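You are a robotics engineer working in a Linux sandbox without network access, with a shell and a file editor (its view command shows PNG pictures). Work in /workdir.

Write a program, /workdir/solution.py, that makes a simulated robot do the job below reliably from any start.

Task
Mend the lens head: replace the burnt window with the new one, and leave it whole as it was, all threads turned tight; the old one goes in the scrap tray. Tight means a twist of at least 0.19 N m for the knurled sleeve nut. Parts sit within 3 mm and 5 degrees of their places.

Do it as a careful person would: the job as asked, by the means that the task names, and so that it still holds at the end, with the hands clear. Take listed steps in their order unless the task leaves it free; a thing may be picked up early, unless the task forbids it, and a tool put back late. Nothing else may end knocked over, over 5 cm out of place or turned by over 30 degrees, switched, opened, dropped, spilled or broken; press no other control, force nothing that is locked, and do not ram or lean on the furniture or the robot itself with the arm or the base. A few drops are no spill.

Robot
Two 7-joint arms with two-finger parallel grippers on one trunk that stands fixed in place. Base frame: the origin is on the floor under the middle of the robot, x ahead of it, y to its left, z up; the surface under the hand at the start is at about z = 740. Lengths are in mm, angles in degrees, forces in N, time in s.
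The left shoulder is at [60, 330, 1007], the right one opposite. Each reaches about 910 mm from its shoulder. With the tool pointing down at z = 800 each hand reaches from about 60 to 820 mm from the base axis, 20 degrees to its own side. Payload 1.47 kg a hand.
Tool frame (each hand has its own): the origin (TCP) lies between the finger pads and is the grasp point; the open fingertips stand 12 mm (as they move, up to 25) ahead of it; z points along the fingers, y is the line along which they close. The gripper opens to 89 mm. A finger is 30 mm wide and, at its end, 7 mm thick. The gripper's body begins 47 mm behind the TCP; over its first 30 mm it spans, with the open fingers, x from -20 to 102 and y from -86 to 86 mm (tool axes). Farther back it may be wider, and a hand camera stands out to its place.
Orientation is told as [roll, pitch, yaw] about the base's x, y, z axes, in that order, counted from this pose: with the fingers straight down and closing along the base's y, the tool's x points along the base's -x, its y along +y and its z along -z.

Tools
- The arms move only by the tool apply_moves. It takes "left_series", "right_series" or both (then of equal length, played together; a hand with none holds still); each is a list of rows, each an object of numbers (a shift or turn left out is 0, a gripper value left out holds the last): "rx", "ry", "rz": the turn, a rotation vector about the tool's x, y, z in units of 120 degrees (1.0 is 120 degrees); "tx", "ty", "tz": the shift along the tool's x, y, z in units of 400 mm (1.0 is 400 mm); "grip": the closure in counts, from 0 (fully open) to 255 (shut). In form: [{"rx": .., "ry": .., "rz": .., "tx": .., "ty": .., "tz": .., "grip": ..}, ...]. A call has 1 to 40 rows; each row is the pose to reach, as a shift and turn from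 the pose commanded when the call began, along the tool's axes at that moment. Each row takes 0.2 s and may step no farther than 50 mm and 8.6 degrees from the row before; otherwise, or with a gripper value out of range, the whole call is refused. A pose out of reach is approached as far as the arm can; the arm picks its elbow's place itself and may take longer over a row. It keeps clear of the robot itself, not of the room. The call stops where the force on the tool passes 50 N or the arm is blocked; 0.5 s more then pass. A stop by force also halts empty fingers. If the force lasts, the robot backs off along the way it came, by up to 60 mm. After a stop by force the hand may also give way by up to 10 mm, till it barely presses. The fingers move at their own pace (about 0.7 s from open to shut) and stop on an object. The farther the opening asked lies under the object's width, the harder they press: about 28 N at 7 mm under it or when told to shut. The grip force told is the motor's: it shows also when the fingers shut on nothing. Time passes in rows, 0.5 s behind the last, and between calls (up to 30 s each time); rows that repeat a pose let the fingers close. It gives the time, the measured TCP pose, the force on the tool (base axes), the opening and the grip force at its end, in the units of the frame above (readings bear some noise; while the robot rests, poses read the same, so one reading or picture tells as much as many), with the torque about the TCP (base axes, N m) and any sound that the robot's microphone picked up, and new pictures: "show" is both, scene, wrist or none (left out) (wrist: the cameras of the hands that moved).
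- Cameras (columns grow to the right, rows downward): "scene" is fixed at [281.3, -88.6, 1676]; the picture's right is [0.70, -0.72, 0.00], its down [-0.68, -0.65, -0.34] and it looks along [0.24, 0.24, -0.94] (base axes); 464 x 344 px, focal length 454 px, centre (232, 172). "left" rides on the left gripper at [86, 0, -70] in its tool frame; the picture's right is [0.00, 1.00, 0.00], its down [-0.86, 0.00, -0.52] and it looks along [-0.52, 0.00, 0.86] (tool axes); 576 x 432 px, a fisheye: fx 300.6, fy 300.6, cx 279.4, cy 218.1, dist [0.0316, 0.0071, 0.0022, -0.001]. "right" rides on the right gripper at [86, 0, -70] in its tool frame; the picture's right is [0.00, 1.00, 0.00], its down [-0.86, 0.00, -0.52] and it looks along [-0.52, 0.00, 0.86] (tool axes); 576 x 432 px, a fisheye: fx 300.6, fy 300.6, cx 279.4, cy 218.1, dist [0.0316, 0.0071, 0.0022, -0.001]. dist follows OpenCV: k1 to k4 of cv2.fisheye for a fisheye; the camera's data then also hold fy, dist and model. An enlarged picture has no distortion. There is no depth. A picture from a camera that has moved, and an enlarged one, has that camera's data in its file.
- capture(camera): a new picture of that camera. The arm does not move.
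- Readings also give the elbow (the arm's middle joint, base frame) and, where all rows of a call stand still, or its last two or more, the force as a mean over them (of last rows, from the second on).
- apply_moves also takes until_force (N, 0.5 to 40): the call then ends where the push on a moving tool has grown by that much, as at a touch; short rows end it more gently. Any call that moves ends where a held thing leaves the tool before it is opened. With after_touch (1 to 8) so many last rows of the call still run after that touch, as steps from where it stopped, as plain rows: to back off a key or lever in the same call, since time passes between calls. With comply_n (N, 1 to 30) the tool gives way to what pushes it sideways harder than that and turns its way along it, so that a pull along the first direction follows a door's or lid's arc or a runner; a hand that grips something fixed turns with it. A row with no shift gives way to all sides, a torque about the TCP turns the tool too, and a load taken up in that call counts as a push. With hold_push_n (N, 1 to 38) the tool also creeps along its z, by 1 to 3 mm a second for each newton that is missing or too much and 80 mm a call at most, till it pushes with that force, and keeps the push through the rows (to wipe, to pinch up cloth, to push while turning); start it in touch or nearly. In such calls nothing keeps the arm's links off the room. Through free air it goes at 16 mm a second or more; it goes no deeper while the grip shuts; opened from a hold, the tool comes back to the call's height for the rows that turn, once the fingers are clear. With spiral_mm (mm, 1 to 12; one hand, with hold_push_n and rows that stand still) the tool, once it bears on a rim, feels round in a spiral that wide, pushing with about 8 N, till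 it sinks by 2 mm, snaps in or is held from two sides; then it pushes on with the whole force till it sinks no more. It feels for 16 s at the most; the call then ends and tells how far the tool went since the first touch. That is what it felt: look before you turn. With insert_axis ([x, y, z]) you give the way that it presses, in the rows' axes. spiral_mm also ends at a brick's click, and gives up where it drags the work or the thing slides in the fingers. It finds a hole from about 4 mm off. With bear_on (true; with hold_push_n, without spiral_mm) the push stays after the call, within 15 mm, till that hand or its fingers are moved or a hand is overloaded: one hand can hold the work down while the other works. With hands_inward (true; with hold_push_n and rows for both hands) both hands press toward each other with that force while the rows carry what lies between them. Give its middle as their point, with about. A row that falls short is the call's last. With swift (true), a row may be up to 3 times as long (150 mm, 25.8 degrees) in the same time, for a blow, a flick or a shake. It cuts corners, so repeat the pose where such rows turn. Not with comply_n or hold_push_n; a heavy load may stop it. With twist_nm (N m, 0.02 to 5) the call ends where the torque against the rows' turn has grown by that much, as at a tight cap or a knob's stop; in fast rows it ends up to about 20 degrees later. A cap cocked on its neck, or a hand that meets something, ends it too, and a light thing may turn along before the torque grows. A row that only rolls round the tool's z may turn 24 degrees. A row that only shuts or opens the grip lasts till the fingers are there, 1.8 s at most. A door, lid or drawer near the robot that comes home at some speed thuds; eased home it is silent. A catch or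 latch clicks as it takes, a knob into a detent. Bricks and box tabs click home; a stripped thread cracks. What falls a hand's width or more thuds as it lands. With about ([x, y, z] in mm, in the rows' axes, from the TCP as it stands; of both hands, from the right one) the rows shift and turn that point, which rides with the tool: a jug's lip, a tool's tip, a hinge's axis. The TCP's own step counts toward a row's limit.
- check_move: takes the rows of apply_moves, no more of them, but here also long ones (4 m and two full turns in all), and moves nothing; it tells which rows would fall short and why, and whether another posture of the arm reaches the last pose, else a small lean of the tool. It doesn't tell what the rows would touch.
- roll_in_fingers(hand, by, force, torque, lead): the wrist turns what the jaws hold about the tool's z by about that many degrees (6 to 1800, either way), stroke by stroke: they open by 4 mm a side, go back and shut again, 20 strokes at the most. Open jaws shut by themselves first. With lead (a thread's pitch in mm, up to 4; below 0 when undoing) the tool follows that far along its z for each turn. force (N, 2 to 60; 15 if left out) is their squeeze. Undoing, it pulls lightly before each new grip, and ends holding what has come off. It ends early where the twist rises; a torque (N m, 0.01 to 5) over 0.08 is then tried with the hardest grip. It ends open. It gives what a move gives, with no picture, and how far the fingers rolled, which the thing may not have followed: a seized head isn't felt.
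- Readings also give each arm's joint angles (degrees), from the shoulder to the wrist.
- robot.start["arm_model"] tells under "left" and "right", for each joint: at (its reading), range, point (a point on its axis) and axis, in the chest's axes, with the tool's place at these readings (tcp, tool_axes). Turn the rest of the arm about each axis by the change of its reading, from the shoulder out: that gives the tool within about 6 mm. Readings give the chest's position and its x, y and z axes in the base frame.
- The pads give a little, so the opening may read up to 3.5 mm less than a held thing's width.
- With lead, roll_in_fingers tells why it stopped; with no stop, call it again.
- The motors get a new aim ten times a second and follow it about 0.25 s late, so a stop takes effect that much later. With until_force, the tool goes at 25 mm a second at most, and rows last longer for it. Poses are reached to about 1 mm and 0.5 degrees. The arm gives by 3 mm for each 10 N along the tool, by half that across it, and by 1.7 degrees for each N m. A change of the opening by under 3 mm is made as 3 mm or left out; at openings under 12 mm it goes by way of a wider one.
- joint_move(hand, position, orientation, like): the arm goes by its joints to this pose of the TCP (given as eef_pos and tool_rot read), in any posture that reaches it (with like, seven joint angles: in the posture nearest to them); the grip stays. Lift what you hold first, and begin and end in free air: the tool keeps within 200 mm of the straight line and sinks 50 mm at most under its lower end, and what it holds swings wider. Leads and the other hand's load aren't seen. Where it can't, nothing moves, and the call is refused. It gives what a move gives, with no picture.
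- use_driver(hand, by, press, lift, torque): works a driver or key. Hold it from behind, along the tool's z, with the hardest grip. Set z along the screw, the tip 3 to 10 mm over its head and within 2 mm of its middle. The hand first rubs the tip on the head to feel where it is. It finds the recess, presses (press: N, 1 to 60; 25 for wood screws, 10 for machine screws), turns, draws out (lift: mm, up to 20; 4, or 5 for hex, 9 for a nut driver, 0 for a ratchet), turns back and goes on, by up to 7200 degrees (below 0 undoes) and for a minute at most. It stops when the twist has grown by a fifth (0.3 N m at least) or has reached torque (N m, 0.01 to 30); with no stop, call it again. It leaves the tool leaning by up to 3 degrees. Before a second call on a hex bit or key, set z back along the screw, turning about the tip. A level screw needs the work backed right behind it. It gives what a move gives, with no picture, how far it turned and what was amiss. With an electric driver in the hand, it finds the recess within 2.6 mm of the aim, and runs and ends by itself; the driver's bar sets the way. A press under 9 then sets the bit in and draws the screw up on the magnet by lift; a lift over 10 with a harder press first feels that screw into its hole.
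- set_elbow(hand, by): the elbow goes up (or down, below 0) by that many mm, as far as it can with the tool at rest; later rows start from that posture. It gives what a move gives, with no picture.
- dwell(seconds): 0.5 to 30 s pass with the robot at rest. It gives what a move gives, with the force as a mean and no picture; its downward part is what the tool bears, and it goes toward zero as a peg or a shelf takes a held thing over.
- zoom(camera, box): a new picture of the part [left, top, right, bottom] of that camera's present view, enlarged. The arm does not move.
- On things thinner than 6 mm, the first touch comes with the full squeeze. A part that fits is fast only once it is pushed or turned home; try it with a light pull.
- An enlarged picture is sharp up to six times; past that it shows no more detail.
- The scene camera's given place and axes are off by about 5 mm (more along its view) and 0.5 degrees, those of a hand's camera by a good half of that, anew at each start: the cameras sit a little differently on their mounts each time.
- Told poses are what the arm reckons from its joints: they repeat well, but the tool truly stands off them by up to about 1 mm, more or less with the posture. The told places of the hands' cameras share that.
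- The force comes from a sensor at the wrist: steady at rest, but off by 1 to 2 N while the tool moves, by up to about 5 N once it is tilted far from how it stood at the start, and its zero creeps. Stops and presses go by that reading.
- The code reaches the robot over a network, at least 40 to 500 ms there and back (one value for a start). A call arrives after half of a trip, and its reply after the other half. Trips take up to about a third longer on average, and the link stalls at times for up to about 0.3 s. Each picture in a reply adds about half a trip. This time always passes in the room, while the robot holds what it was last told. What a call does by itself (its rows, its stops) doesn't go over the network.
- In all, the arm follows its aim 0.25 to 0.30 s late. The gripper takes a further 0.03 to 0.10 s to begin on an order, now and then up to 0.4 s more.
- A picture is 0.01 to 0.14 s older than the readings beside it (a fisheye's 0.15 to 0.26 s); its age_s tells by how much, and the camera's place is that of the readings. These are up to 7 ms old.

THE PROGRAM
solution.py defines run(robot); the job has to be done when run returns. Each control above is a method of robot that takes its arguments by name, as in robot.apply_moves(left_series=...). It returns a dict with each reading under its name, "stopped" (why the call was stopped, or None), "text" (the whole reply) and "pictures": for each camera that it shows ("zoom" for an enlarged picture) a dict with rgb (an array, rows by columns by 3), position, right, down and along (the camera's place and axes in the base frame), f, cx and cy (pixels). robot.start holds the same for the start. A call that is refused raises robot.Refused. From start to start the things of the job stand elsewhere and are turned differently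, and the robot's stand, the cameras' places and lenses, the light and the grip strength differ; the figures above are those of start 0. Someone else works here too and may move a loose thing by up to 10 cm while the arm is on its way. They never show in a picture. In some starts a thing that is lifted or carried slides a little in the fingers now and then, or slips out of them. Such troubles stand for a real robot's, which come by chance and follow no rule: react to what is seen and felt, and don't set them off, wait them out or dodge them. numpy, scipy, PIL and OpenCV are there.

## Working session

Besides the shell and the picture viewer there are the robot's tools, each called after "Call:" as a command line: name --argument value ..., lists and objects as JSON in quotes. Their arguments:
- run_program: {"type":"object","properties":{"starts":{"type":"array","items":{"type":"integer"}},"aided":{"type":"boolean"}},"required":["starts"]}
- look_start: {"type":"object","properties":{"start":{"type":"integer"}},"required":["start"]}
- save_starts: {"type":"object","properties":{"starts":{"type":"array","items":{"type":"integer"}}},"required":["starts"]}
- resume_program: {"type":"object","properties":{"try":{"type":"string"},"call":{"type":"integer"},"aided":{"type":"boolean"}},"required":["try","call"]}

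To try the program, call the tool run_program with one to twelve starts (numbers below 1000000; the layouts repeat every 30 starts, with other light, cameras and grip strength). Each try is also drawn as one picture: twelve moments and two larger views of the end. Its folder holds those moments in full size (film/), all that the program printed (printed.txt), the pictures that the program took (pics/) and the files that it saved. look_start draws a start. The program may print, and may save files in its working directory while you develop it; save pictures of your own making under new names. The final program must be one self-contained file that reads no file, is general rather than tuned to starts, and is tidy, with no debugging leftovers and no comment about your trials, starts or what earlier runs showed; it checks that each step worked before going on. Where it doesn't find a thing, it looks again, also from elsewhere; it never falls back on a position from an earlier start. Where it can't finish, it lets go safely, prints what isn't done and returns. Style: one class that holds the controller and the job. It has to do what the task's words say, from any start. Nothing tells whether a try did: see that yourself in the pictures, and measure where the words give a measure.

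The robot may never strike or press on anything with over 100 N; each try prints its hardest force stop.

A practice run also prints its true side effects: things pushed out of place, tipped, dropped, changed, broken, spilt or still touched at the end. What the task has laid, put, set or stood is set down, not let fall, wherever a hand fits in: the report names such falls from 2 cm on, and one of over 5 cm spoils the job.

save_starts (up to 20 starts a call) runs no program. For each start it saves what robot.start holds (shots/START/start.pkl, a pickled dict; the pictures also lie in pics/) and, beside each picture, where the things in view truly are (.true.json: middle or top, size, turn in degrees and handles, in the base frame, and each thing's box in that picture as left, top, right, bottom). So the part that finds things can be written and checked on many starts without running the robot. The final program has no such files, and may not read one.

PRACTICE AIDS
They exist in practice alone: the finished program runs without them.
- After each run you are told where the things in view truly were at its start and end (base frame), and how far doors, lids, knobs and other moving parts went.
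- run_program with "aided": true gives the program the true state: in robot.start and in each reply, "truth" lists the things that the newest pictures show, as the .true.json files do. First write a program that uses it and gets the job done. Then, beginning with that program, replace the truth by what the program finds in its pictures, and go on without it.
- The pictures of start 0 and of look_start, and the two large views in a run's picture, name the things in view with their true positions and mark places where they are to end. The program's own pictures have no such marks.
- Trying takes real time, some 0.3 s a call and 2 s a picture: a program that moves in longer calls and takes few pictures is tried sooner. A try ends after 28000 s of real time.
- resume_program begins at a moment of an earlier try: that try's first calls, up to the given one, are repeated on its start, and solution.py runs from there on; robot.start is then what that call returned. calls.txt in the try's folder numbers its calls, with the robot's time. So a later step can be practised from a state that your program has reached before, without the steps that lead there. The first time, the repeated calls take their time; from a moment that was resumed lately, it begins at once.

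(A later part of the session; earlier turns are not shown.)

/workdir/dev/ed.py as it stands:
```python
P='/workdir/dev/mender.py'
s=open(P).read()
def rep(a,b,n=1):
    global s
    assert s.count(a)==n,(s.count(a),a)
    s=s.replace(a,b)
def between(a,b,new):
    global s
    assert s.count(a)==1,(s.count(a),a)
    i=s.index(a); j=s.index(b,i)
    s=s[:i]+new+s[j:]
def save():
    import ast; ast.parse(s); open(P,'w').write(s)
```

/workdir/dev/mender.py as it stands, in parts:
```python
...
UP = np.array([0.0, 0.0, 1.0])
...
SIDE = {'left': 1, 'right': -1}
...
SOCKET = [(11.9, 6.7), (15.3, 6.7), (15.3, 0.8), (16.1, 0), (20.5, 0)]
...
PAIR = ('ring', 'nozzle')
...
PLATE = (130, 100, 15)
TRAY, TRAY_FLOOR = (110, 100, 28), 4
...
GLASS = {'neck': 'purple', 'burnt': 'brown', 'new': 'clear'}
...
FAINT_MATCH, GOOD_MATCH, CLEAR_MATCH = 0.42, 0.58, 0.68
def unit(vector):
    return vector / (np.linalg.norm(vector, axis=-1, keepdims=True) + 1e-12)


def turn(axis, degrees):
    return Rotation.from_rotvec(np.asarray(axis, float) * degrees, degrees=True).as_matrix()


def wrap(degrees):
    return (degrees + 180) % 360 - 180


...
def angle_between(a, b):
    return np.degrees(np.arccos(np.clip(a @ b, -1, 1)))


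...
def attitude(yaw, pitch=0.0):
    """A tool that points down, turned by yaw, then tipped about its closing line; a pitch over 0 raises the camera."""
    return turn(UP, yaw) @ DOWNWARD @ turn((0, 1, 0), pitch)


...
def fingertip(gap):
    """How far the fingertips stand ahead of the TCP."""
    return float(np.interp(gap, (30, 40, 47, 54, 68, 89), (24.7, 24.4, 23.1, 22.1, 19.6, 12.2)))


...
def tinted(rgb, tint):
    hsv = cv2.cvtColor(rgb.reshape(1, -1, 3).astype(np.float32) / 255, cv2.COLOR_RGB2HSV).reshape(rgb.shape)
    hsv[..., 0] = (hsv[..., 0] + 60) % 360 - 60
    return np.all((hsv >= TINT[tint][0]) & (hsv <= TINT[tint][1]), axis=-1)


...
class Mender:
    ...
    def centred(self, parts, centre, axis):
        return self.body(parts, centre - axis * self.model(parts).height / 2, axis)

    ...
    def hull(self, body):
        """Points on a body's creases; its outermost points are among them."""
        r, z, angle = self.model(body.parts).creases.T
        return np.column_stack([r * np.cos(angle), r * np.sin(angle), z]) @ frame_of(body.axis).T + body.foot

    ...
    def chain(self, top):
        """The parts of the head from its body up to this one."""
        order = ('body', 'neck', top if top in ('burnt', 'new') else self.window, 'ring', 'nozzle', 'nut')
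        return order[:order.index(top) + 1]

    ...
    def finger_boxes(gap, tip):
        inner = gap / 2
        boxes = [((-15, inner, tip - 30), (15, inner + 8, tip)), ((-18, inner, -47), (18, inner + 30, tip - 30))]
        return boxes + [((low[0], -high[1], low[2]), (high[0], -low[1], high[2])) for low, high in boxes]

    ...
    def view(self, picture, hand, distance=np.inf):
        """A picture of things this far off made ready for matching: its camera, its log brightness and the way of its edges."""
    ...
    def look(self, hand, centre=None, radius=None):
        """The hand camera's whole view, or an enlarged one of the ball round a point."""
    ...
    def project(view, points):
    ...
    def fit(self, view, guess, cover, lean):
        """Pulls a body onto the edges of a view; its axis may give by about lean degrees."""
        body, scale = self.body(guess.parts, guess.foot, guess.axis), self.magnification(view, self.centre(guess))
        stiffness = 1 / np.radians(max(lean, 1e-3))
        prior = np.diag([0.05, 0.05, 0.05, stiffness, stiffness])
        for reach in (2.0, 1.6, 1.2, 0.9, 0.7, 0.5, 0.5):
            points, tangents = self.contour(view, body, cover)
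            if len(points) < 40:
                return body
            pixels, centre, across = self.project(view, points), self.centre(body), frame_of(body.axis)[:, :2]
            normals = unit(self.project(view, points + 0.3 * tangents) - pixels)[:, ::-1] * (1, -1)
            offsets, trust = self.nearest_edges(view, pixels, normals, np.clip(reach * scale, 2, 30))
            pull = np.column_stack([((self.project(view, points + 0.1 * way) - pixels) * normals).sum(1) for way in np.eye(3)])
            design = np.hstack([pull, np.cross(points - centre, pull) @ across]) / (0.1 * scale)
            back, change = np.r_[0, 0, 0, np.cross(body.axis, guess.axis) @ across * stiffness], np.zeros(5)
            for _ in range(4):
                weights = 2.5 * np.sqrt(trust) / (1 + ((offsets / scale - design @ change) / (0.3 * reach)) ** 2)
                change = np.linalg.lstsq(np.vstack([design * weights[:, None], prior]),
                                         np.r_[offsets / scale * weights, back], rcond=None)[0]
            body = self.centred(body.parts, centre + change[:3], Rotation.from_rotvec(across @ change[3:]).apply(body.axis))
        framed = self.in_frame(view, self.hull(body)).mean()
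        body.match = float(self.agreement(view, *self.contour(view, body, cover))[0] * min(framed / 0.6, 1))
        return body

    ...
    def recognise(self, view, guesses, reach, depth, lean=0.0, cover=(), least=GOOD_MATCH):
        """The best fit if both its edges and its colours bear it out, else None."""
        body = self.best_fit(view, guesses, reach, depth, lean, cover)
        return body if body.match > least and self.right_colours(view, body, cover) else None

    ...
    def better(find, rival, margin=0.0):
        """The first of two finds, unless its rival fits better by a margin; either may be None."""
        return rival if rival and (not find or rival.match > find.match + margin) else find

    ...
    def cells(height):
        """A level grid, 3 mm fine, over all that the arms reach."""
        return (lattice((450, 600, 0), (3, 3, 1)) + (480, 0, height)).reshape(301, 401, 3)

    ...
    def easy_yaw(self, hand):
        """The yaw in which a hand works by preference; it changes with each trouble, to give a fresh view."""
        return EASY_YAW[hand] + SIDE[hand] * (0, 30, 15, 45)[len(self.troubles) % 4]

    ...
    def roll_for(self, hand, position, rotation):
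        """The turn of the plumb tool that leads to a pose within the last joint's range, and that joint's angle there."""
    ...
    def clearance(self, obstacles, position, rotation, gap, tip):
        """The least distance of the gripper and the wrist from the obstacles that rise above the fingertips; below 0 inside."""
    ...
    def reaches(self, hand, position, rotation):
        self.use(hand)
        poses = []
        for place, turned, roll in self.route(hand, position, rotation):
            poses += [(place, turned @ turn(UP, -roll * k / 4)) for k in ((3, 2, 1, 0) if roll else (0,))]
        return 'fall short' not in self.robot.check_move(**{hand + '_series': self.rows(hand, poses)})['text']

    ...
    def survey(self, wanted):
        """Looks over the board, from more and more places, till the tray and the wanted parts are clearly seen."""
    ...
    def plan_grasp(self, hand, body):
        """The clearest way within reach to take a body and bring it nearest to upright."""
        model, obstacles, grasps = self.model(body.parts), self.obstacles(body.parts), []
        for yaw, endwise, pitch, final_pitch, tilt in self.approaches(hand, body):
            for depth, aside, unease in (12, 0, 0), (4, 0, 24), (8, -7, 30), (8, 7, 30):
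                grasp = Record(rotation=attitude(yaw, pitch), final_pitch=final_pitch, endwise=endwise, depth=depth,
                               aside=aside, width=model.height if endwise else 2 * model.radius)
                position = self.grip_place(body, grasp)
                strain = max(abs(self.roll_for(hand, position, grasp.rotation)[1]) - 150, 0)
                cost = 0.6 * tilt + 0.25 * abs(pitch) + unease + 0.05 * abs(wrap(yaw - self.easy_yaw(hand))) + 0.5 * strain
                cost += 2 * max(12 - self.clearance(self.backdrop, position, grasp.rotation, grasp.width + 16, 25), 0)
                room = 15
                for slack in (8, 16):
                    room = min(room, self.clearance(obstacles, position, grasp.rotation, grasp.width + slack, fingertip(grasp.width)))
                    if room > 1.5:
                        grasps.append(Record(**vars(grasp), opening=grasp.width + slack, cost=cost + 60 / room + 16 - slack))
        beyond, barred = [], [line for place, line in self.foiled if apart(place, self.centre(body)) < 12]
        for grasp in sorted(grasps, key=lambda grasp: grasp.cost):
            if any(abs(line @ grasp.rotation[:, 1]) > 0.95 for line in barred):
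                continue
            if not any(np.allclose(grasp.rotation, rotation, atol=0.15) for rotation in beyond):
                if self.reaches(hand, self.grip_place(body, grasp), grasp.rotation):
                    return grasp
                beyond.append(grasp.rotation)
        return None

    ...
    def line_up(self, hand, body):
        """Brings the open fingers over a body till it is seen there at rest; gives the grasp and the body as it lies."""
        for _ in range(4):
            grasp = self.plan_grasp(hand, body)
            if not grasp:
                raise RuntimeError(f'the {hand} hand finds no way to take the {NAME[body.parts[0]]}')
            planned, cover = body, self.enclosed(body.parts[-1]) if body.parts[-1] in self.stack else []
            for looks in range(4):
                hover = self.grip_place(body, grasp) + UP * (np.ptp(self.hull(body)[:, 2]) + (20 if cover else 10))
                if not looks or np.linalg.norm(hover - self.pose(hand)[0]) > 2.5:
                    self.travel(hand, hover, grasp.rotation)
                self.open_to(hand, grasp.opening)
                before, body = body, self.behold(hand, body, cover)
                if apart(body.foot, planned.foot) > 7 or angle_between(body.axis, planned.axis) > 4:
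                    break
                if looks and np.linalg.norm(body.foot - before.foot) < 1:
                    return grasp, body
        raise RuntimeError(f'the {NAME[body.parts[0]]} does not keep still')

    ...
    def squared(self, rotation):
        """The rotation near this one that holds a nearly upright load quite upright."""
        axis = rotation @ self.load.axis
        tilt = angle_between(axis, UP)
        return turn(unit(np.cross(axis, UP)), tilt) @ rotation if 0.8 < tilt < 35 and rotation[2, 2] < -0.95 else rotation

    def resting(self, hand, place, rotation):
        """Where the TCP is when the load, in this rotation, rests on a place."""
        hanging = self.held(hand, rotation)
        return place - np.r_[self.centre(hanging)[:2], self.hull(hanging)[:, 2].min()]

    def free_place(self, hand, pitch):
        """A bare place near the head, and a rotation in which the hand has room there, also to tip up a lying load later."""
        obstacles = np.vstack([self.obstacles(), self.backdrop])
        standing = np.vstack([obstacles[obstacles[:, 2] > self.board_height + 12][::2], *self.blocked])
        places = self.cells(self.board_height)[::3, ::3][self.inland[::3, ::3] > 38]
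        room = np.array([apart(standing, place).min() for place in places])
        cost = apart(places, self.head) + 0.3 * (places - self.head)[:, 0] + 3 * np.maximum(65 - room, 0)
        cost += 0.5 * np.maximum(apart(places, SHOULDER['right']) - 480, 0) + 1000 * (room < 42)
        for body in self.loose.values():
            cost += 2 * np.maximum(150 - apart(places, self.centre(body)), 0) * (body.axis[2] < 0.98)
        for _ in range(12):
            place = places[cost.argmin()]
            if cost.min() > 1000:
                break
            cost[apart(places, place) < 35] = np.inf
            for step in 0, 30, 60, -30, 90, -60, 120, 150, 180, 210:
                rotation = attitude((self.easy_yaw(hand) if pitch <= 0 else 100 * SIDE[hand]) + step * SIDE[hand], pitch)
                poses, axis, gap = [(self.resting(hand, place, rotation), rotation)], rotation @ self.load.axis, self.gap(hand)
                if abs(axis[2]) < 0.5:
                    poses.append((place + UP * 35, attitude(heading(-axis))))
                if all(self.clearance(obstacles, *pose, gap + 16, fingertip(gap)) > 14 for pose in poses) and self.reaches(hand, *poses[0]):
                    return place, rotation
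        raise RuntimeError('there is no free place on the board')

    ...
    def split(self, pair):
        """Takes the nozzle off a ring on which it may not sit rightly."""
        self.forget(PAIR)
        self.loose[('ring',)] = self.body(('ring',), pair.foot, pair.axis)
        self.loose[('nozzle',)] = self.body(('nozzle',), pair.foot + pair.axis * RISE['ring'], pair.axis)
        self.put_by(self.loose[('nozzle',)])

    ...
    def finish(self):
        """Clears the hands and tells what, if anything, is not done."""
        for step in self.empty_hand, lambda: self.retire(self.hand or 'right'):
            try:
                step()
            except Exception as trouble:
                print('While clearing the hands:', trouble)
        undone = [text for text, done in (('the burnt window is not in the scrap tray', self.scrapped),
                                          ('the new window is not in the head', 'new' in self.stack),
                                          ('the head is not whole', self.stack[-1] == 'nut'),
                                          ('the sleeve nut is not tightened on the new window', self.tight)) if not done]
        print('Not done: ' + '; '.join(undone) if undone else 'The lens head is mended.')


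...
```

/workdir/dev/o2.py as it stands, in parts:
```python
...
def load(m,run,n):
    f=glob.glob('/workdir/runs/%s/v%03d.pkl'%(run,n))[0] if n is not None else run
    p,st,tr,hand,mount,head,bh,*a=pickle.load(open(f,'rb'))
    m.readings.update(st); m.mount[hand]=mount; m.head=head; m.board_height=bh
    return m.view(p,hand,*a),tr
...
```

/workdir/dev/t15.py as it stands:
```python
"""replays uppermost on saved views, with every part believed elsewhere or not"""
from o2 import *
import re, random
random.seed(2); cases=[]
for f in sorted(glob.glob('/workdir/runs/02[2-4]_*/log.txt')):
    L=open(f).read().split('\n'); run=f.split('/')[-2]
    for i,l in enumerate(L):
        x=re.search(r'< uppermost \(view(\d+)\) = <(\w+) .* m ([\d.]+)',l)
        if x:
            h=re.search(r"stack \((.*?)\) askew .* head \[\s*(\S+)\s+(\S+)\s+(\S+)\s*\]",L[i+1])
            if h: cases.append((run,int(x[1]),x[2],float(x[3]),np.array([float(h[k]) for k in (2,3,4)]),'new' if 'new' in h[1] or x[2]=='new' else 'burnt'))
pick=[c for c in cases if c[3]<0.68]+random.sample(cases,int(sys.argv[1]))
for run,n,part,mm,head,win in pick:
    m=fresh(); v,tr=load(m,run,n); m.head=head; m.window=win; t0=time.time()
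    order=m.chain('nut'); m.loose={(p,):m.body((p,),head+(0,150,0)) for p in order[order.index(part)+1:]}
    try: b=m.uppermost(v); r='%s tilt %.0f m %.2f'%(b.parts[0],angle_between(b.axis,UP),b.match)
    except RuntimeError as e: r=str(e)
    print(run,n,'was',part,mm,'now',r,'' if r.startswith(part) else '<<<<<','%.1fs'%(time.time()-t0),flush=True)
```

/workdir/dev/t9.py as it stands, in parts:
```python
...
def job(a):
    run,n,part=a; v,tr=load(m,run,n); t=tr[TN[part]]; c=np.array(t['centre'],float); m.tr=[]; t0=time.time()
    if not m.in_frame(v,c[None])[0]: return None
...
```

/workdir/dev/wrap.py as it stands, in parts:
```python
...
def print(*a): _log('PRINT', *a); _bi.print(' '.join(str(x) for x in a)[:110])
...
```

```bash
cd /workdir; python - <<'EOF'
import glob,re
tot=0
for f in sorted(glob.glob('runs/0[1-3]*_start*/log.txt')):
    run=f.split('/')[1]
    if int(run[:3])<13: continue
    L=open(f).read().split('\n'); tot+=1; part=None; ctx=''
    for i,l in enumerate(L):
        x=re.search(r'> draw_off \((\w+), <([\w+]+)',l)
        if x: part=x[2]
        x=re.search(r'^\s*> (park|scrap|lower_onto_head|set_down|unscrew|fit_on|draw_off)',l)
        if x: ctx=x[1]
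        if 'held thing left' in l and l.strip().startswith('#'):
            pos=re.search(r'\[([\d., -]+)\]',l)[1]
            key={'nut':'nut','new':'new','burnt':'burnt','ring+nozzle':'(ring|nozzle)','ring':'ring','nozzle':'nozzle'}.get(part,'x')
            nxt=[]
            for l2 in L[i:i+60]:
                nxt+=re.findall(r'((?:%s) \[[^\]]*\] t\d+)'%key.strip('()'),l2)
            gap=re.search(r'gap ([\d.]+)',l)[1]
            print(run,part,ctx,pos,'gap',gap,'->',re.sub(' +',' ',nxt[-1]) if nxt else '', 'OK' if any('mended' in z for z in L[-8:]) else 'FAIL')
print(tot)
EOF
```

```text
014_start5 nut park 300.2, 29.1, 827.0 gap 0.0 -> nut [302 30 777] t0 FAIL
014_start5 nozzle park 317.7, -76.7, 818.4 gap 0.0 -> nozzle [309 -70 770] t179 FAIL
014_start7 burnt park 387.6, -262.3, 875.8 gap 30.1 -> burnt [ 417 -316 761] t0 FAIL
015_start10 burnt draw_off 519.4, 206.4, 875.9 gap 0.0 -> burnt [538 179 761] t0 OK
015_start11 new draw_off 485.7, -205.5, 790.0 gap 29.2 ->  FAIL
015_start12 nut park 452.5, -50.1, 827.5 gap 0.0 -> nut [452 -50 777] t0 FAIL
015_start12 ring+nozzle park 496.1, -127.9, 887.7 gap 4.0 -> nozzle [ 479 -131 766] t116 FAIL
015_start16 new lower_onto_head 520.8, -186.6, 876.0 gap 19.2 -> new [ 518 -189 761] t0 FAIL
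018_start12 ring lower_onto_head 470.4, -171.7, 861.0 gap 0.0 -> ring [ 466 -169 761] t0 OK
018_start16 nozzle park 329.2, -260.6, 876.8 gap 0.0 -> nozzle [ 325 -263 758] t180 OK
018_start40 nut lower_onto_head 409.1, -14.2, 941.3 gap 0.0 -> nut [435 46 786] t91 OK
018_start45 nut lower_onto_head 408.6, -24.5, 916.0 gap 0.0 -> nut [518 -20 922] t0 FAIL
019_start12 burnt draw_off 580.3, 227.3, 878.7 gap 0.0 -> burnt [569 232 765] t0 FAIL
019_start12 ring+nozzle lower_onto_head 488.9, -140.1, 877.0 gap 0.0 -> nozzle [ 489 -136 785] t11 FAIL
019_start45 new lower_onto_head 503.6, -153.0, 863.0 gap 0.0 -> new [ 496 -155 761] t0 FAIL
020_start66 nut lower_onto_head 452.3, -51.3, 905.8 gap 0.0 -> nut [ 474 -109 778] t1 OK
020_start66 nut lower_onto_head 472.4, -107.8, 897.4 gap 0.0 -> nut [567 -20 923] t0 OK
020_start69 new lower_onto_head 506.5, -238.7, 877.6 gap 0.0 -> new [ 518 -220 761] t0 OK
020_start71 nut park 408.8, -69.2, 831.6 gap 0.0 -> nut [409 -66 777] t0 OK
021_start75 new lower_onto_head 512.6, -76.3, 877.9 gap 10.3 -> new [528 -75 777] t0 OK
021_start79 new lower_onto_head 416.2, -163.2, 878.5 gap 0.0 -> new [ 355 -257 761] t0 OK
021_start79 nozzle lower_onto_head 297.3, 33.4, 884.9 gap 0.0 -> nozzle [293 31 770] t0 OK
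021_start91 new park 383.9, 146.2, 885.2 gap 0.0 -> new [400 135 761] t180 OK
021_start91 nozzle park 405.6, -55.3, 896.1 gap 0.0 -> nozzle [ 427 -135 767] t117 OK
021_start91 nut lower_onto_head 371.1, 112.9, 882.8 gap 0.0 -> nut [472 31 920] t0 OK
021_start92 nut park 353.3, -68.2, 871.4 gap 0.0 -> nut [355 -68 777] t0 OK
023_start120 nut lower_onto_head 407.8, 3.0, 937.5 gap 0.0 -> nut [518 32 924] t0 OK
023_start125 nut lower_onto_head 306.5, 28.2, 906.2 gap 0.0 -> nut [307 30 777] t0 OK
023_start125 nut lower_onto_head 307.7, 31.2, 932.5 gap 0.0 -> nut [419 32 923] t0 OK
023_start127 burnt draw_off 516.9, -119.1, 877.1 gap 0.0 -> burnt [ 517 -119 834] t0 OK
023_start127 burnt draw_off 517.1, -118.9, 877.2 gap 19.1 -> burnt [ 518 -114 838] t12 OK
023_start127 burnt park 476.1, -35.1, 878.8 gap 0.0 -> burnt [447 -17 773] t45 OK
023_start91 nut park 354.6, 30.5, 828.7 gap 0.0 -> nut [354 30 777] t0 FAIL
023_start91 nozzle lower_onto_head 467.5, 31.3, 903.2 gap 17.3 -> nozzle [431 -57 766] t116 FAIL
023_start91 nozzle set_down 417.3, -17.2, 902.5 gap 0.0 -> nozzle [431 -57 766] t116 FAIL
023_start91 new park 477.5, -191.2, 883.2 gap 18.7 -> new [ 488 -165 761] t180 FAIL
023_start91 new park 412.2, -100.8, 885.1 gap 0.0 -> new [ 441 -132 761] t180 FAIL
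023_start91 new park 483.5, -193.2, 884.8 gap 10.5 -> new [ 487 -194 773] t90 FAIL
023_start91 new lower_onto_head 353.7, -6.3, 878.4 gap 0.0 -> new [339 -22 761] t0 FAIL
024_start133 ring+nozzle draw_off 518.9, -17.3, 945.9 gap 0.0 -> nozzle [477 -61 934] t0 OK
024_start133 ring park 473.2, -92.5, 899.5 gap 0.0 -> ring [477 -91 771] t33 OK
025_start137 ring+nozzle set_down 381.9, -39.6, 829.2 gap 0.0 -> nozzle [398 22 767] t117 OK
025_start137 nut park 354.0, 165.5, 883.4 gap 0.0 -> nut [355 165 777] t0 OK
025_start153 new lower_onto_head 409.9, -20.6, 877.0 gap 0.0 -> new [401 -56 761] t0 OK
025_start155 ring+nozzle park 335.0, -38.0, 890.7 gap 0.0 -> nozzle [375 1 794] t29 OK
025_start160 burnt draw_off 516.0, 79.4, 949.8 gap 16.0 -> burnt [517 80 834] t0 FAIL
036_start163 nozzle park 417.7, -86.4, 858.6 gap 0.0 -> nozzle [429 -87 767] t117 OK
036_start377 ring+nozzle lower_onto_head 389.5, -42.5, 866.3 gap 0.0 -> nozzle [392 -43 782] t0 OK
132
```

```bash
cd /workdir/dev; python - <<'EOF'
import ast,re,collections
src=open('mender.py').read(); t=ast.parse(src)
names=collections.Counter(n.id for n in ast.walk(t) if isinstance(n,ast.Name) and isinstance(n.ctx,ast.Load))
attrs=collections.Counter(n.attr for n in ast.walk(t) if isinstance(n,ast.Attribute) and isinstance(n.ctx,ast.Load))
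for n in t.body:
    if isinstance(n,ast.Assign):
        for x in ast.walk(n.targets[0]):
            if isinstance(x,ast.Name) and not names[x.id]: print('unused const',x.id)
    if isinstance(n,ast.FunctionDef) and not names[n.name]: print('unused fn',n.name)
    if isinstance(n,ast.ClassDef):
        for f in n.body:
            if isinstance(f,ast.FunctionDef) and not attrs[f.name]: print('unused method',f.name)
for x in ast.walk(t):
    if isinstance(x,ast.Attribute) and isinstance(x.ctx,ast.Store) and not attrs[x.attr]: print('unused attr',x.attr,x.lineno)
    if isinstance(x,ast.FunctionDef):
        st={y.id for y in ast.walk(x) if isinstance(y,ast.Name) and isinstance(y.ctx,ast.Store)}|{a.arg for a in x.args.args}
        ld={y.id for y in ast.walk(x) if isinstance(y,ast.Name) and isinstance(y.ctx,ast.Load)}
        if st-ld-{'_','self'}: print('unused local',x.name,st-ld)
L=src.split('\n'); print(len(L),collections.Counter(min(len(l)//5*5,140) for l in L if len(l)>=120))
print(re.findall(r'(?i)\b(?:debug|trial|start \d|run \d|todo|hack|tuned)\b.*',src))
EOF
awk 'length>130{print NR": "$0}' mender.py; grep -n "#" mender.py | grep -v -- "-----"
```

```text
unused method __init__
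unused fn run
unused local lower_onto_head {'looks'}
1427 Counter({120: 25, 125: 14, 130: 7, 140: 1})
[]
575:         return bool(np.all(abs(offset[:2]) < np.array(TRAY[:2]) / 2 - 12)) and self.hull(body)[:, 2].min() < self.tray.floor[2] + 8
781:         """Views the head all round the tool's z; corrects its place and the camera's, and tells by how much the views disagreed."""
851:             top = self.better(self.recognise(view, [seat], 3, 0, 0.3, cover), self.recognise(view, [seat], 10, 12, 9, cover), 0.04)
998:                     room = min(room, self.clearance(obstacles, position, grasp.rotation, grasp.width + slack, fingertip(grasp.width)))
1109:                 if all(self.clearance(obstacles, *pose, gap + 16, fingertip(gap)) > 14 for pose in poses) and self.reaches(hand, *poses[0]):
19:# Half cross-sections of the parts, as (radius, height over the part's foot).
31:# From a part's foot up to the foot of the next one on the head; the tight nut reaches down over the others.
33:# From a part's foot up to the middle of the wall that the fingers take.
42:# Colours, as the lowest and highest (hue, saturation, value).
58:# The colours of each part's wall and glass, and the colour that gives it away from afar.
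```

```bash
cd /workdir/dev; awk 'length>120{print NR": "$0}' mender.py
```

```text
21: WINDOW = [(0, 13.5), (11.9, 13.5), *SOCKET, (20.4, 12.8), (15, 13), (15, 17.6), (13.6, 19), (11.9, 19), (11.9, 16), (0, 16)]
35: NAME = {'burnt': 'burnt window', 'new': 'new window', 'ring': 'air ring', 'nozzle': 'copper nozzle', 'nut': 'sleeve nut'}
59: WALL = {'body': 'blue', 'neck': 'dull', 'burnt': 'dull', 'new': 'dull', 'ring': 'red', 'nozzle': 'copper', 'nut': 'black'}
132:     """The controller and the job. A step whose check fails raises RuntimeError; the job then takes stock and goes on."""
234:         """A picture of things this far off made ready for matching: its camera, its log brightness and the way of its edges."""
294:         for low, high in np.array(self.finger_boxes(view.gap, fingertip(view.gap)) + [((-20, -86, -77), (40, 86, -47))]):
329:         """How well the picture's edges follow a contour's bends at each of these shifts, from -1 to 1; plain stripes give 0."""
365:             pull = np.column_stack([((self.project(view, points + 0.1 * way) - pixels) * normals).sum(1) for way in np.eye(3)])
372:             body = self.centred(body.parts, centre + change[:3], Rotation.from_rotvec(across @ change[3:]).apply(body.axis))
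393:         found = max((self.fit(view, seed, cover, lean) for _, seed in seeds[:4 + len(seeds) // 10]), key=lambda b: b.match)
428:         """A body as an enlarged picture shows it now, or None. A faint match counts if nothing round about fits better."""
430:         near = self.recognise(self.look(hand, centre, extent + reach), [body], reach, max(reach, 10), lean, cover, FAINT_MATCH)
481:         """Adds to the map of the board and of the bare table; what covers the table behind the board counts as a slope."""
484:         self.wood |= cv2.morphologyEx((tinted(colours, 'wood') & shown).astype(np.uint8), cv2.MORPH_OPEN, np.ones((5, 5)))
561:         index = np.clip((points - self.cells(0)[0, 0])[..., :2] / 3 + 0.5, 0, np.subtract(self.inland.shape, 1)).astype(int)
563:         on_plate = np.all(abs((points - self.head) @ turn(UP, self.plate))[..., :2] < np.divide(PLATE[:2], 2) + margin, axis=-1)
575:         return bool(np.all(abs(offset[:2]) < np.array(TRAY[:2]) / 2 - 12)) and self.hull(body)[:, 2].min() < self.tray.floor[2] + 8
635:         rows = [{'rz': float(degrees * k / count / 120), 'tz': float(advance * k / count / 400)} for k in range(1, count + 1)]
656:         """The turn of the plumb tool that leads to a pose within the last joint's range, and that joint's angle there."""
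687:         """The least distance of the gripper and the wrist from the obstacles that rise above the fingertips; below 0 inside."""
744:         """Takes a hand up and out to its own side; an arm that is wound up awkwardly is then set right by its joints."""
781:         """Views the head all round the tool's z; corrects its place and the camera's, and tells by how much the views disagreed."""
827:             base = self.recognise(view, [self.body(('body',), self.head)], 14, 8, cover=[self.body(self.chain('nut'), self.head)])
847:         """The part that lies on top of the head, on its seat or not. One that is thought to lie elsewhere has to show clearly."""
851:             top = self.better(self.recognise(view, [seat], 3, 0, 0.3, cover), self.recognise(view, [seat], 10, 12, 9, cover), 0.04)
875:         stands = [(-10, 0, 0), (30, -170, -25), (30, 170, 25), (-110, -60, 0), (-20, 0, 180), (-60, -300, -40), (-60, 300, 55)]
921:         pair = self.recognise(view, [self.body(PAIR, foot, body.axis)], 2, 3, 3, cover, max(body.match - 0.15, GOOD_MATCH))
937:         absent = [part for part in ('nut', 'nozzle', 'ring', 'new', 'burnt') if part not in self.stack + (self.askew or ())]
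959:         """Where the TCP goes to take a body, so that the fingers stay off the ground at the pick and at the set-down."""
981:                 left, final_pitch = min((angle_between(attitude(0, final) @ axis, UP), final) for final in range(-25, 66, 5))
994:                 cost = 0.6 * tilt + 0.25 * abs(pitch) + unease + 0.05 * abs(wrap(yaw - self.easy_yaw(hand))) + 0.5 * strain
998:                     room = min(room, self.clearance(obstacles, position, grasp.rotation, grasp.width + slack, fingertip(grasp.width)))
1000:                         grasps.append(Record(**vars(grasp), opening=grasp.width + slack, cost=cost + 60 / room + 16 - slack))
1025:         """Brings the open fingers over a body till it is seen there at rest; gives the grasp and the body as it lies."""
1044:         """Lowers the open fingers round a body and shuts them on it. A closing line that is barred is not tried again."""
1082:         return turn(unit(np.cross(axis, UP)), tilt) @ rotation if 0.8 < tilt < 35 and rotation[2, 2] < -0.95 else rotation
1090:         """A bare place near the head, and a rotation in which the hand has room there, also to tip up a lying load later."""
1105:                 rotation = attitude((self.easy_yaw(hand) if pitch <= 0 else 100 * SIDE[hand]) + step * SIDE[hand], pitch)
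1106:                 poses, axis, gap = [(self.resting(hand, place, rotation), rotation)], rotation @ self.load.axis, self.gap(hand)
1109:                 if all(self.clearance(obstacles, *pose, gap + 16, fingertip(gap)) > 14 for pose in poses) and self.reaches(hand, *poses[0]):
1168:         """Draws a body a little way into the open, with the fingertips resting on its top; never toward an edge nearby."""
1194:         """Turns the nut off its thread and puts it by. A nut that binds at the thread's start is first turned on a little."""
1219:         """Takes the nut anew with the wrist turned back. The grip has drawn the hand toward the nut's axis, so it stays there."""
1373:         """Sets down what the working hand still holds, and opens it. A load that has sunk in the fingers may rest already."""
1421:                                           ('the sleeve nut is not tightened on the new window', self.tight)) if not done]
```

```bash
cd /workdir/dev; cp mender.py mender_v8.py; python - <<'EOF'
from ed import *
rep('''WINDOW = [(0, 13.5), (11.9, 13.5), *SOCKET, (20.4, 12.8), (15, 13), (15, 17.6), (13.6, 19), (11.9, 19), (11.9, 16), (0, 16)]''',
'''WINDOW = [(0, 13.5), (11.9, 13.5), *SOCKET, (20.4, 12.8), (15, 13), (15, 17.6), (13.6, 19), (11.9, 19), (11.9, 16),
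          (0, 16)]''')
rep("""'ring': 'air ring', 'nozzle': 'copper nozzle', 'nut': 'sleeve nut'}""","""'ring': 'air ring', 'nozzle': 'copper nozzle',
        'nut': 'sleeve nut'}""")
rep("""'ring': 'red', 'nozzle': 'copper', 'nut': 'black'}
GLASS""","""'ring': 'red', 'nozzle': 'copper',
        'nut': 'black'}
GLASS""")
rep('''The controller and the job. A step whose check fails raises RuntimeError; the job then takes stock and goes on.''',
    '''The controller and the job. A step whose check fails raises an error; the job then takes stock and goes on.''')
rep('''A picture of things this far off made ready for matching: its camera, its log brightness and the way of its edges.''',
    '''A picture of things this far off, ready for matching: its camera, log brightness and the way of its edges.''')
rep('''        for low, high in np.array(self.finger_boxes(view.gap, fingertip(view.gap)) + [((-20, -86, -77), (40, 86, -47))]):
''','''        gripper = [*self.finger_boxes(view.gap, fingertip(view.gap)), ((-20, -86, -77), (40, 86, -47))]
        for low, high in np.array(gripper):
''')
rep('''How well the picture's edges follow a contour's bends at each of these shifts, from -1 to 1; plain stripes give 0.''',
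    '''How well the picture's edges follow a contour's bends at each shift, from -1 to 1; plain stripes give 0.''')
rep('''            pull = np.column_stack([((self.project(view, points + 0.1 * way) - pixels) * normals).sum(1) for way in np.eye(3)])
''','''            pull = np.column_stack([((self.project(view, points + 0.1 * way) - pixels) * normals).sum(1)
                                    for way in np.eye(3)])
''')
rep('''            body = self.centred(body.parts, centre + change[:3], Rotation.from_rotvec(across @ change[3:]).apply(body.axis))
''','''            axis = Rotation.from_rotvec(across @ change[3:]).apply(body.axis)
            body = self.centred(body.parts, centre + change[:3], axis)
''')
rep('''        found = max((self.fit(view, seed, cover, lean) for _, seed in seeds[:4 + len(seeds) // 10]), key=lambda b: b.match)
        return max(found, self.fit(view, found, cover, lean), key=lambda b: b.match)
''','''        fits = [self.fit(view, seed, cover, lean) for _, seed in seeds[:4 + len(seeds) // 10]]
        found = max(fits, key=lambda body: body.match)
        return self.better(found, self.fit(view, found, cover, lean))
''')
rep('''A body as an enlarged picture shows it now, or None. A faint match counts if nothing round about fits better.''',
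    '''A body as an enlarged picture shows it now, or None. A faint match counts if nothing nearby fits better.''')
rep('''        near = self.recognise(self.look(hand, centre, extent + reach), [body], reach, max(reach, 10), lean, cover, FAINT_MATCH)
''','''        view = self.look(hand, centre, extent + reach)
        near = self.recognise(view, [body], reach, max(reach, 10), lean, cover, FAINT_MATCH)
''')
rep('''Adds to the map of the board and of the bare table; what covers the table behind the board counts as a slope.''',
    '''Adds to the map of the board and the bare table; what covers the table behind the board counts as a slope.''')
rep('''        self.wood |= cv2.morphologyEx((tinted(colours, 'wood') & shown).astype(np.uint8), cv2.MORPH_OPEN, np.ones((5, 5)))
''','''        wooden = tinted(colours, 'wood') & shown
        self.wood |= cv2.morphologyEx(wooden.astype(np.uint8), cv2.MORPH_OPEN, np.ones((5, 5)))
''')
rep('''        index = np.clip((points - self.cells(0)[0, 0])[..., :2] / 3 + 0.5, 0, np.subtract(self.inland.shape, 1)).astype(int)
''','''        index = (points - self.cells(0)[0, 0])[..., :2] / 3 + 0.5
        index = np.clip(index, 0, np.subtract(self.inland.shape, 1)).astype(int)
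''')
rep('''        on_plate = np.all(abs((points - self.head) @ turn(UP, self.plate))[..., :2] < np.divide(PLATE[:2], 2) + margin, axis=-1)
''','''        offsets = (points - self.head) @ turn(UP, self.plate)
        on_plate = np.all(abs(offsets[..., :2]) < np.divide(PLATE[:2], 2) + margin, axis=-1)
''')
rep('''        return bool(np.all(abs(offset[:2]) < np.array(TRAY[:2]) / 2 - 12)) and self.hull(body)[:, 2].min() < self.tray.floor[2] + 8
''','''        inside = np.all(abs(offset[:2]) < np.divide(TRAY[:2], 2) - 12)
        return bool(inside and self.hull(body)[:, 2].min() < self.tray.floor[2] + 8)
''')
rep('''        rows = [{'rz': float(degrees * k / count / 120), 'tz': float(advance * k / count / 400)} for k in range(1, count + 1)]
''','''        rows = [{'rz': float(degrees * k / count / 120), 'tz': float(advance * k / count / 400)}
                for k in range(1, count + 1)]
''')
rep('''The turn of the plumb tool that leads to a pose within the last joint's range, and that joint's angle there.''',
    '''The turn of the plumb tool that leads to a pose within the last joint's range, and that joint's angle.''')
rep('''The least distance of the gripper and the wrist from the obstacles that rise above the fingertips; below 0 inside.''',
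    '''The least distance of the gripper and wrist from obstacles that rise above the fingertips; below 0 inside.''')
rep('''Takes a hand up and out to its own side; an arm that is wound up awkwardly is then set right by its joints.''',
    '''Takes a hand up and out to its own side; an arm that is wound up awkwardly is set right by its joints.''')
rep('''Views the head all round the tool's z; corrects its place and the camera's, and tells by how much the views disagreed.''',
    '''Views the head all round the tool's z, corrects its place and the camera's, and gives the views' scatter.''')
rep('''            base = self.recognise(view, [self.body(('body',), self.head)], 14, 8, cover=[self.body(self.chain('nut'), self.head)])
''','''            whole = self.body(self.chain('nut'), self.head)
            base = self.recognise(view, [self.body(('body',), self.head)], 14, 8, cover=[whole])
''')
rep('''The part that lies on top of the head, on its seat or not. One that is thought to lie elsewhere has to show clearly.''',
    '''The part on top of the head, on its seat or not. One that is thought to lie elsewhere has to show clearly.''')
rep('''            top = self.better(self.recognise(view, [seat], 3, 0, 0.3, cover), self.recognise(view, [seat], 10, 12, 9, cover), 0.04)
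''','''            top = self.better(self.recognise(view, [seat], 3, 0, 0.3, cover),
                              self.recognise(view, [seat], 10, 12, 9, cover), 0.04)
''')
rep('''(-110, -60, 0), (-20, 0, 180), (-60, -300, -40), (-60, 300, 55)]''','''(-110, -60, 0), (-20, 0, 180),
                  (-60, -300, -40), (-60, 300, 55)]''')
rep('''        pair = self.recognise(view, [self.body(PAIR, foot, body.axis)], 2, 3, 3, cover, max(body.match - 0.15, GOOD_MATCH))
''','''        least = max(body.match - 0.15, GOOD_MATCH)
        pair = self.recognise(view, [self.body(PAIR, foot, body.axis)], 2, 3, 3, cover, least)
''')
rep('''        absent = [part for part in ('nut', 'nozzle', 'ring', 'new', 'burnt') if part not in self.stack + (self.askew or ())]
        self.survey([part for part in absent if not (part == 'burnt' and self.scrapped)])
''','''        placed = self.stack + (self.askew or ()) + (('burnt',) if self.scrapped else ())
        self.survey([part for part in ('nut', 'nozzle', 'ring', 'new', 'burnt') if part not in placed])
''')
rep('''Where the TCP goes to take a body, so that the fingers stay off the ground at the pick and at the set-down.''',
    '''Where the TCP goes to take a body, so that the fingers stay off the ground at the pick and the set-down.''')
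rep('''                left, final_pitch = min((angle_between(attitude(0, final) @ axis, UP), final) for final in range(-25, 66, 5))
''','''                left, final_pitch = min((angle_between(attitude(0, final) @ axis, UP), final)
                                        for final in range(-25, 66, 5))
''')
between('''                strain = max(abs(self.roll_for(hand, position, grasp.rotation)[1]) - 150, 0)''','''        beyond, barred = ''',
'''                rotation, tip = grasp.rotation, fingertip(grasp.width)
                cost = 0.6 * tilt + 0.25 * abs(pitch) + unease + 0.05 * abs(wrap(yaw - self.easy_yaw(hand)))
                cost += 0.5 * max(abs(self.roll_for(hand, position, rotation)[1]) - 150, 0)
                cost += 2 * max(12 - self.clearance(self.backdrop, position, rotation, grasp.width + 16, 25), 0)
                room = 15
                for slack in (8, 16):
                    opening = grasp.width + slack
                    room = min(room, self.clearance(obstacles, position, rotation, opening, tip))
                    if room > 1.5:
                        grasps.append(Record(**vars(grasp), opening=opening, cost=cost + 60 / room + 16 - slack))
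''')
rep('''Brings the open fingers over a body till it is seen there at rest; gives the grasp and the body as it lies.''',
    '''Brings the open fingers over a body till it is seen at rest; gives the grasp and the body as it lies.''')
rep('''Lowers the open fingers round a body and shuts them on it. A closing line that is barred is not tried again.''',
    '''Lowers the open fingers round a body and shuts them on it. A barred closing line is not tried again.''')
rep('''        return turn(unit(np.cross(axis, UP)), tilt) @ rotation if 0.8 < tilt < 35 and rotation[2, 2] < -0.95 else rotation
''','''        if 0.8 < tilt < 35 and rotation[2, 2] < -0.95:
            return turn(unit(np.cross(axis, UP)), tilt) @ rotation
        return rotation
''')
rep('''A bare place near the head, and a rotation in which the hand has room there, also to tip up a lying load later.''',
    '''A bare place near the head, and a rotation in which the hand has room there, also to tip up a lying load.''')
rep('''        for _ in range(12):
            place = places[cost.argmin()]
''','''        yaw, gap = self.easy_yaw(hand) if pitch <= 0 else 100 * SIDE[hand], self.gap(hand)
        for _ in range(12):
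            place = places[cost.argmin()]
''')
rep('''                rotation = attitude((self.easy_yaw(hand) if pitch <= 0 else 100 * SIDE[hand]) + step * SIDE[hand], pitch)
                poses, axis, gap = [(self.resting(hand, place, rotation), rotation)], rotation @ self.load.axis, self.gap(hand)
''','''                rotation = attitude(yaw + step * SIDE[hand], pitch)
                poses, axis = [(self.resting(hand, place, rotation), rotation)], rotation @ self.load.axis
''')
rep('''                if all(self.clearance(obstacles, *pose, gap + 16, fingertip(gap)) > 14 for pose in poses) and self.reaches(hand, *poses[0]):
''','''                roomy = all(self.clearance(obstacles, *pose, gap + 16, fingertip(gap)) > 14 for pose in poses)
                if roomy and self.reaches(hand, *poses[0]):
''')
rep('''Draws a body a little way into the open, with the fingertips resting on its top; never toward an edge nearby.''',
    '''Draws a body a little way into the open, with the fingertips on its top; never toward an edge nearby.''')
rep('''Turns the nut off its thread and puts it by. A nut that binds at the thread's start is first turned on a little.''',
    '''Turns the nut off its thread and puts it by. If it binds at the thread's start, it is turned on a little.''')
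rep('''Takes the nut anew with the wrist turned back. The grip has drawn the hand toward the nut's axis, so it stays there.''',
    '''Takes the nut anew with the wrist turned back, at the place to which the last grip has drawn the hand.''')
rep('''Sets down what the working hand still holds, and opens it. A load that has sunk in the fingers may rest already.''',
    '''Sets down what the working hand still holds, and opens it. A load that has sunk in it may rest already.''')
between('''        undone = [text for text, done in''','''        print('Not done: ''','''        goals = {'the burnt window is not in the scrap tray': self.scrapped,
                 'the new window is not in the head': 'new' in self.stack,
                 'the head is not whole': self.stack[-1] == 'nut',
                 'the sleeve nut is not tightened on the new window': self.tight}
        undone = [text for text, done in goals.items() if not done]
''')
rep('''        for looks in range(4):
            rotation = self.squared(rotation)
''','''        for _ in range(4):
            rotation = self.squared(rotation)
''')
save()
EOF
awk 'length>120{print NR": "$0}' mender.py; wc -l mender.py; python t15.py 6; sed -n '/def plan_grasp/,/def behold/p' mender.py
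```

```text
1451 mender.py
024_start131 40 was new 0.63 now ring tilt 0 m 0.91 <<<<< 1.3s
024_start134 45 was new 0.61 now ring tilt 0 m 0.89 <<<<< 1.3s
024_start139 704 was nozzle 0.81 now nozzle tilt 0 m 0.81  0.9s
024_start139 583 was nozzle 0.87 now nozzle tilt 0 m 0.86  0.9s
023_start121 47 was nut 0.91 now nut tilt 0 m 0.91  0.5s
023_start123 39 was nozzle 0.8 now nozzle tilt 0 m 0.80  0.9s
023_start123 6 was nut 0.83 now nut tilt 0 m 0.83  0.5s
023_start91 182 was ring 0.91 now ring tilt 0 m 0.91  1.3s
    def plan_grasp(self, hand, body):
        """The clearest way within reach to take a body and bring it nearest to upright."""
        model, obstacles, grasps = self.model(body.parts), self.obstacles(body.parts), []
        for yaw, endwise, pitch, final_pitch, tilt in self.approaches(hand, body):
            for depth, aside, unease in (12, 0, 0), (4, 0, 24), (8, -7, 30), (8, 7, 30):
                grasp = Record(rotation=attitude(yaw, pitch), final_pitch=final_pitch, endwise=endwise, depth=depth,
                               aside=aside, width=model.height if endwise else 2 * model.radius)
                position = self.grip_place(body, grasp)
                rotation, tip = grasp.rotation, fingertip(grasp.width)
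                cost = 0.6 * tilt + 0.25 * abs(pitch) + unease + 0.05 * abs(wrap(yaw - self.easy_yaw(hand)))
                cost += 0.5 * max(abs(self.roll_for(hand, position, rotation)[1]) - 150, 0)
                cost += 2 * max(12 - self.clearance(self.backdrop, position, rotation, grasp.width + 16, 25), 0)
                room = 15
                for slack in (8, 16):
                    opening = grasp.width + slack
                    room = min(room, self.clearance(obstacles, position, rotation, opening, tip))
                    if room > 1.5:
                        grasps.append(Record(**vars(grasp), opening=opening, cost=cost + 60 / room + 16 - slack))
        beyond, barred = [], [line for place, line in self.foiled if apart(place, self.centre(body)) < 12]
        for grasp in sorted(grasps, key=lambda grasp: grasp.cost):
            if any(abs(line @ grasp.rotation[:, 1]) > 0.95 for line in barred):
                continue
            if not any(np.allclose(grasp.rotation, rotation, atol=0.15) for rotation in beyond):
                if self.reaches(hand, self.grip_place(body, grasp), grasp.rotation):
                    return grasp
                beyond.append(grasp.rotation)
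        return None

    def behold(self, hand, body, cover=()):
```

```bash
cd /workdir; cp dev/mender.py solution.py; cp dev/mender.py dev/mender_v9.py; grep -c "truth\|open(" solution.py
```

```text
0
```

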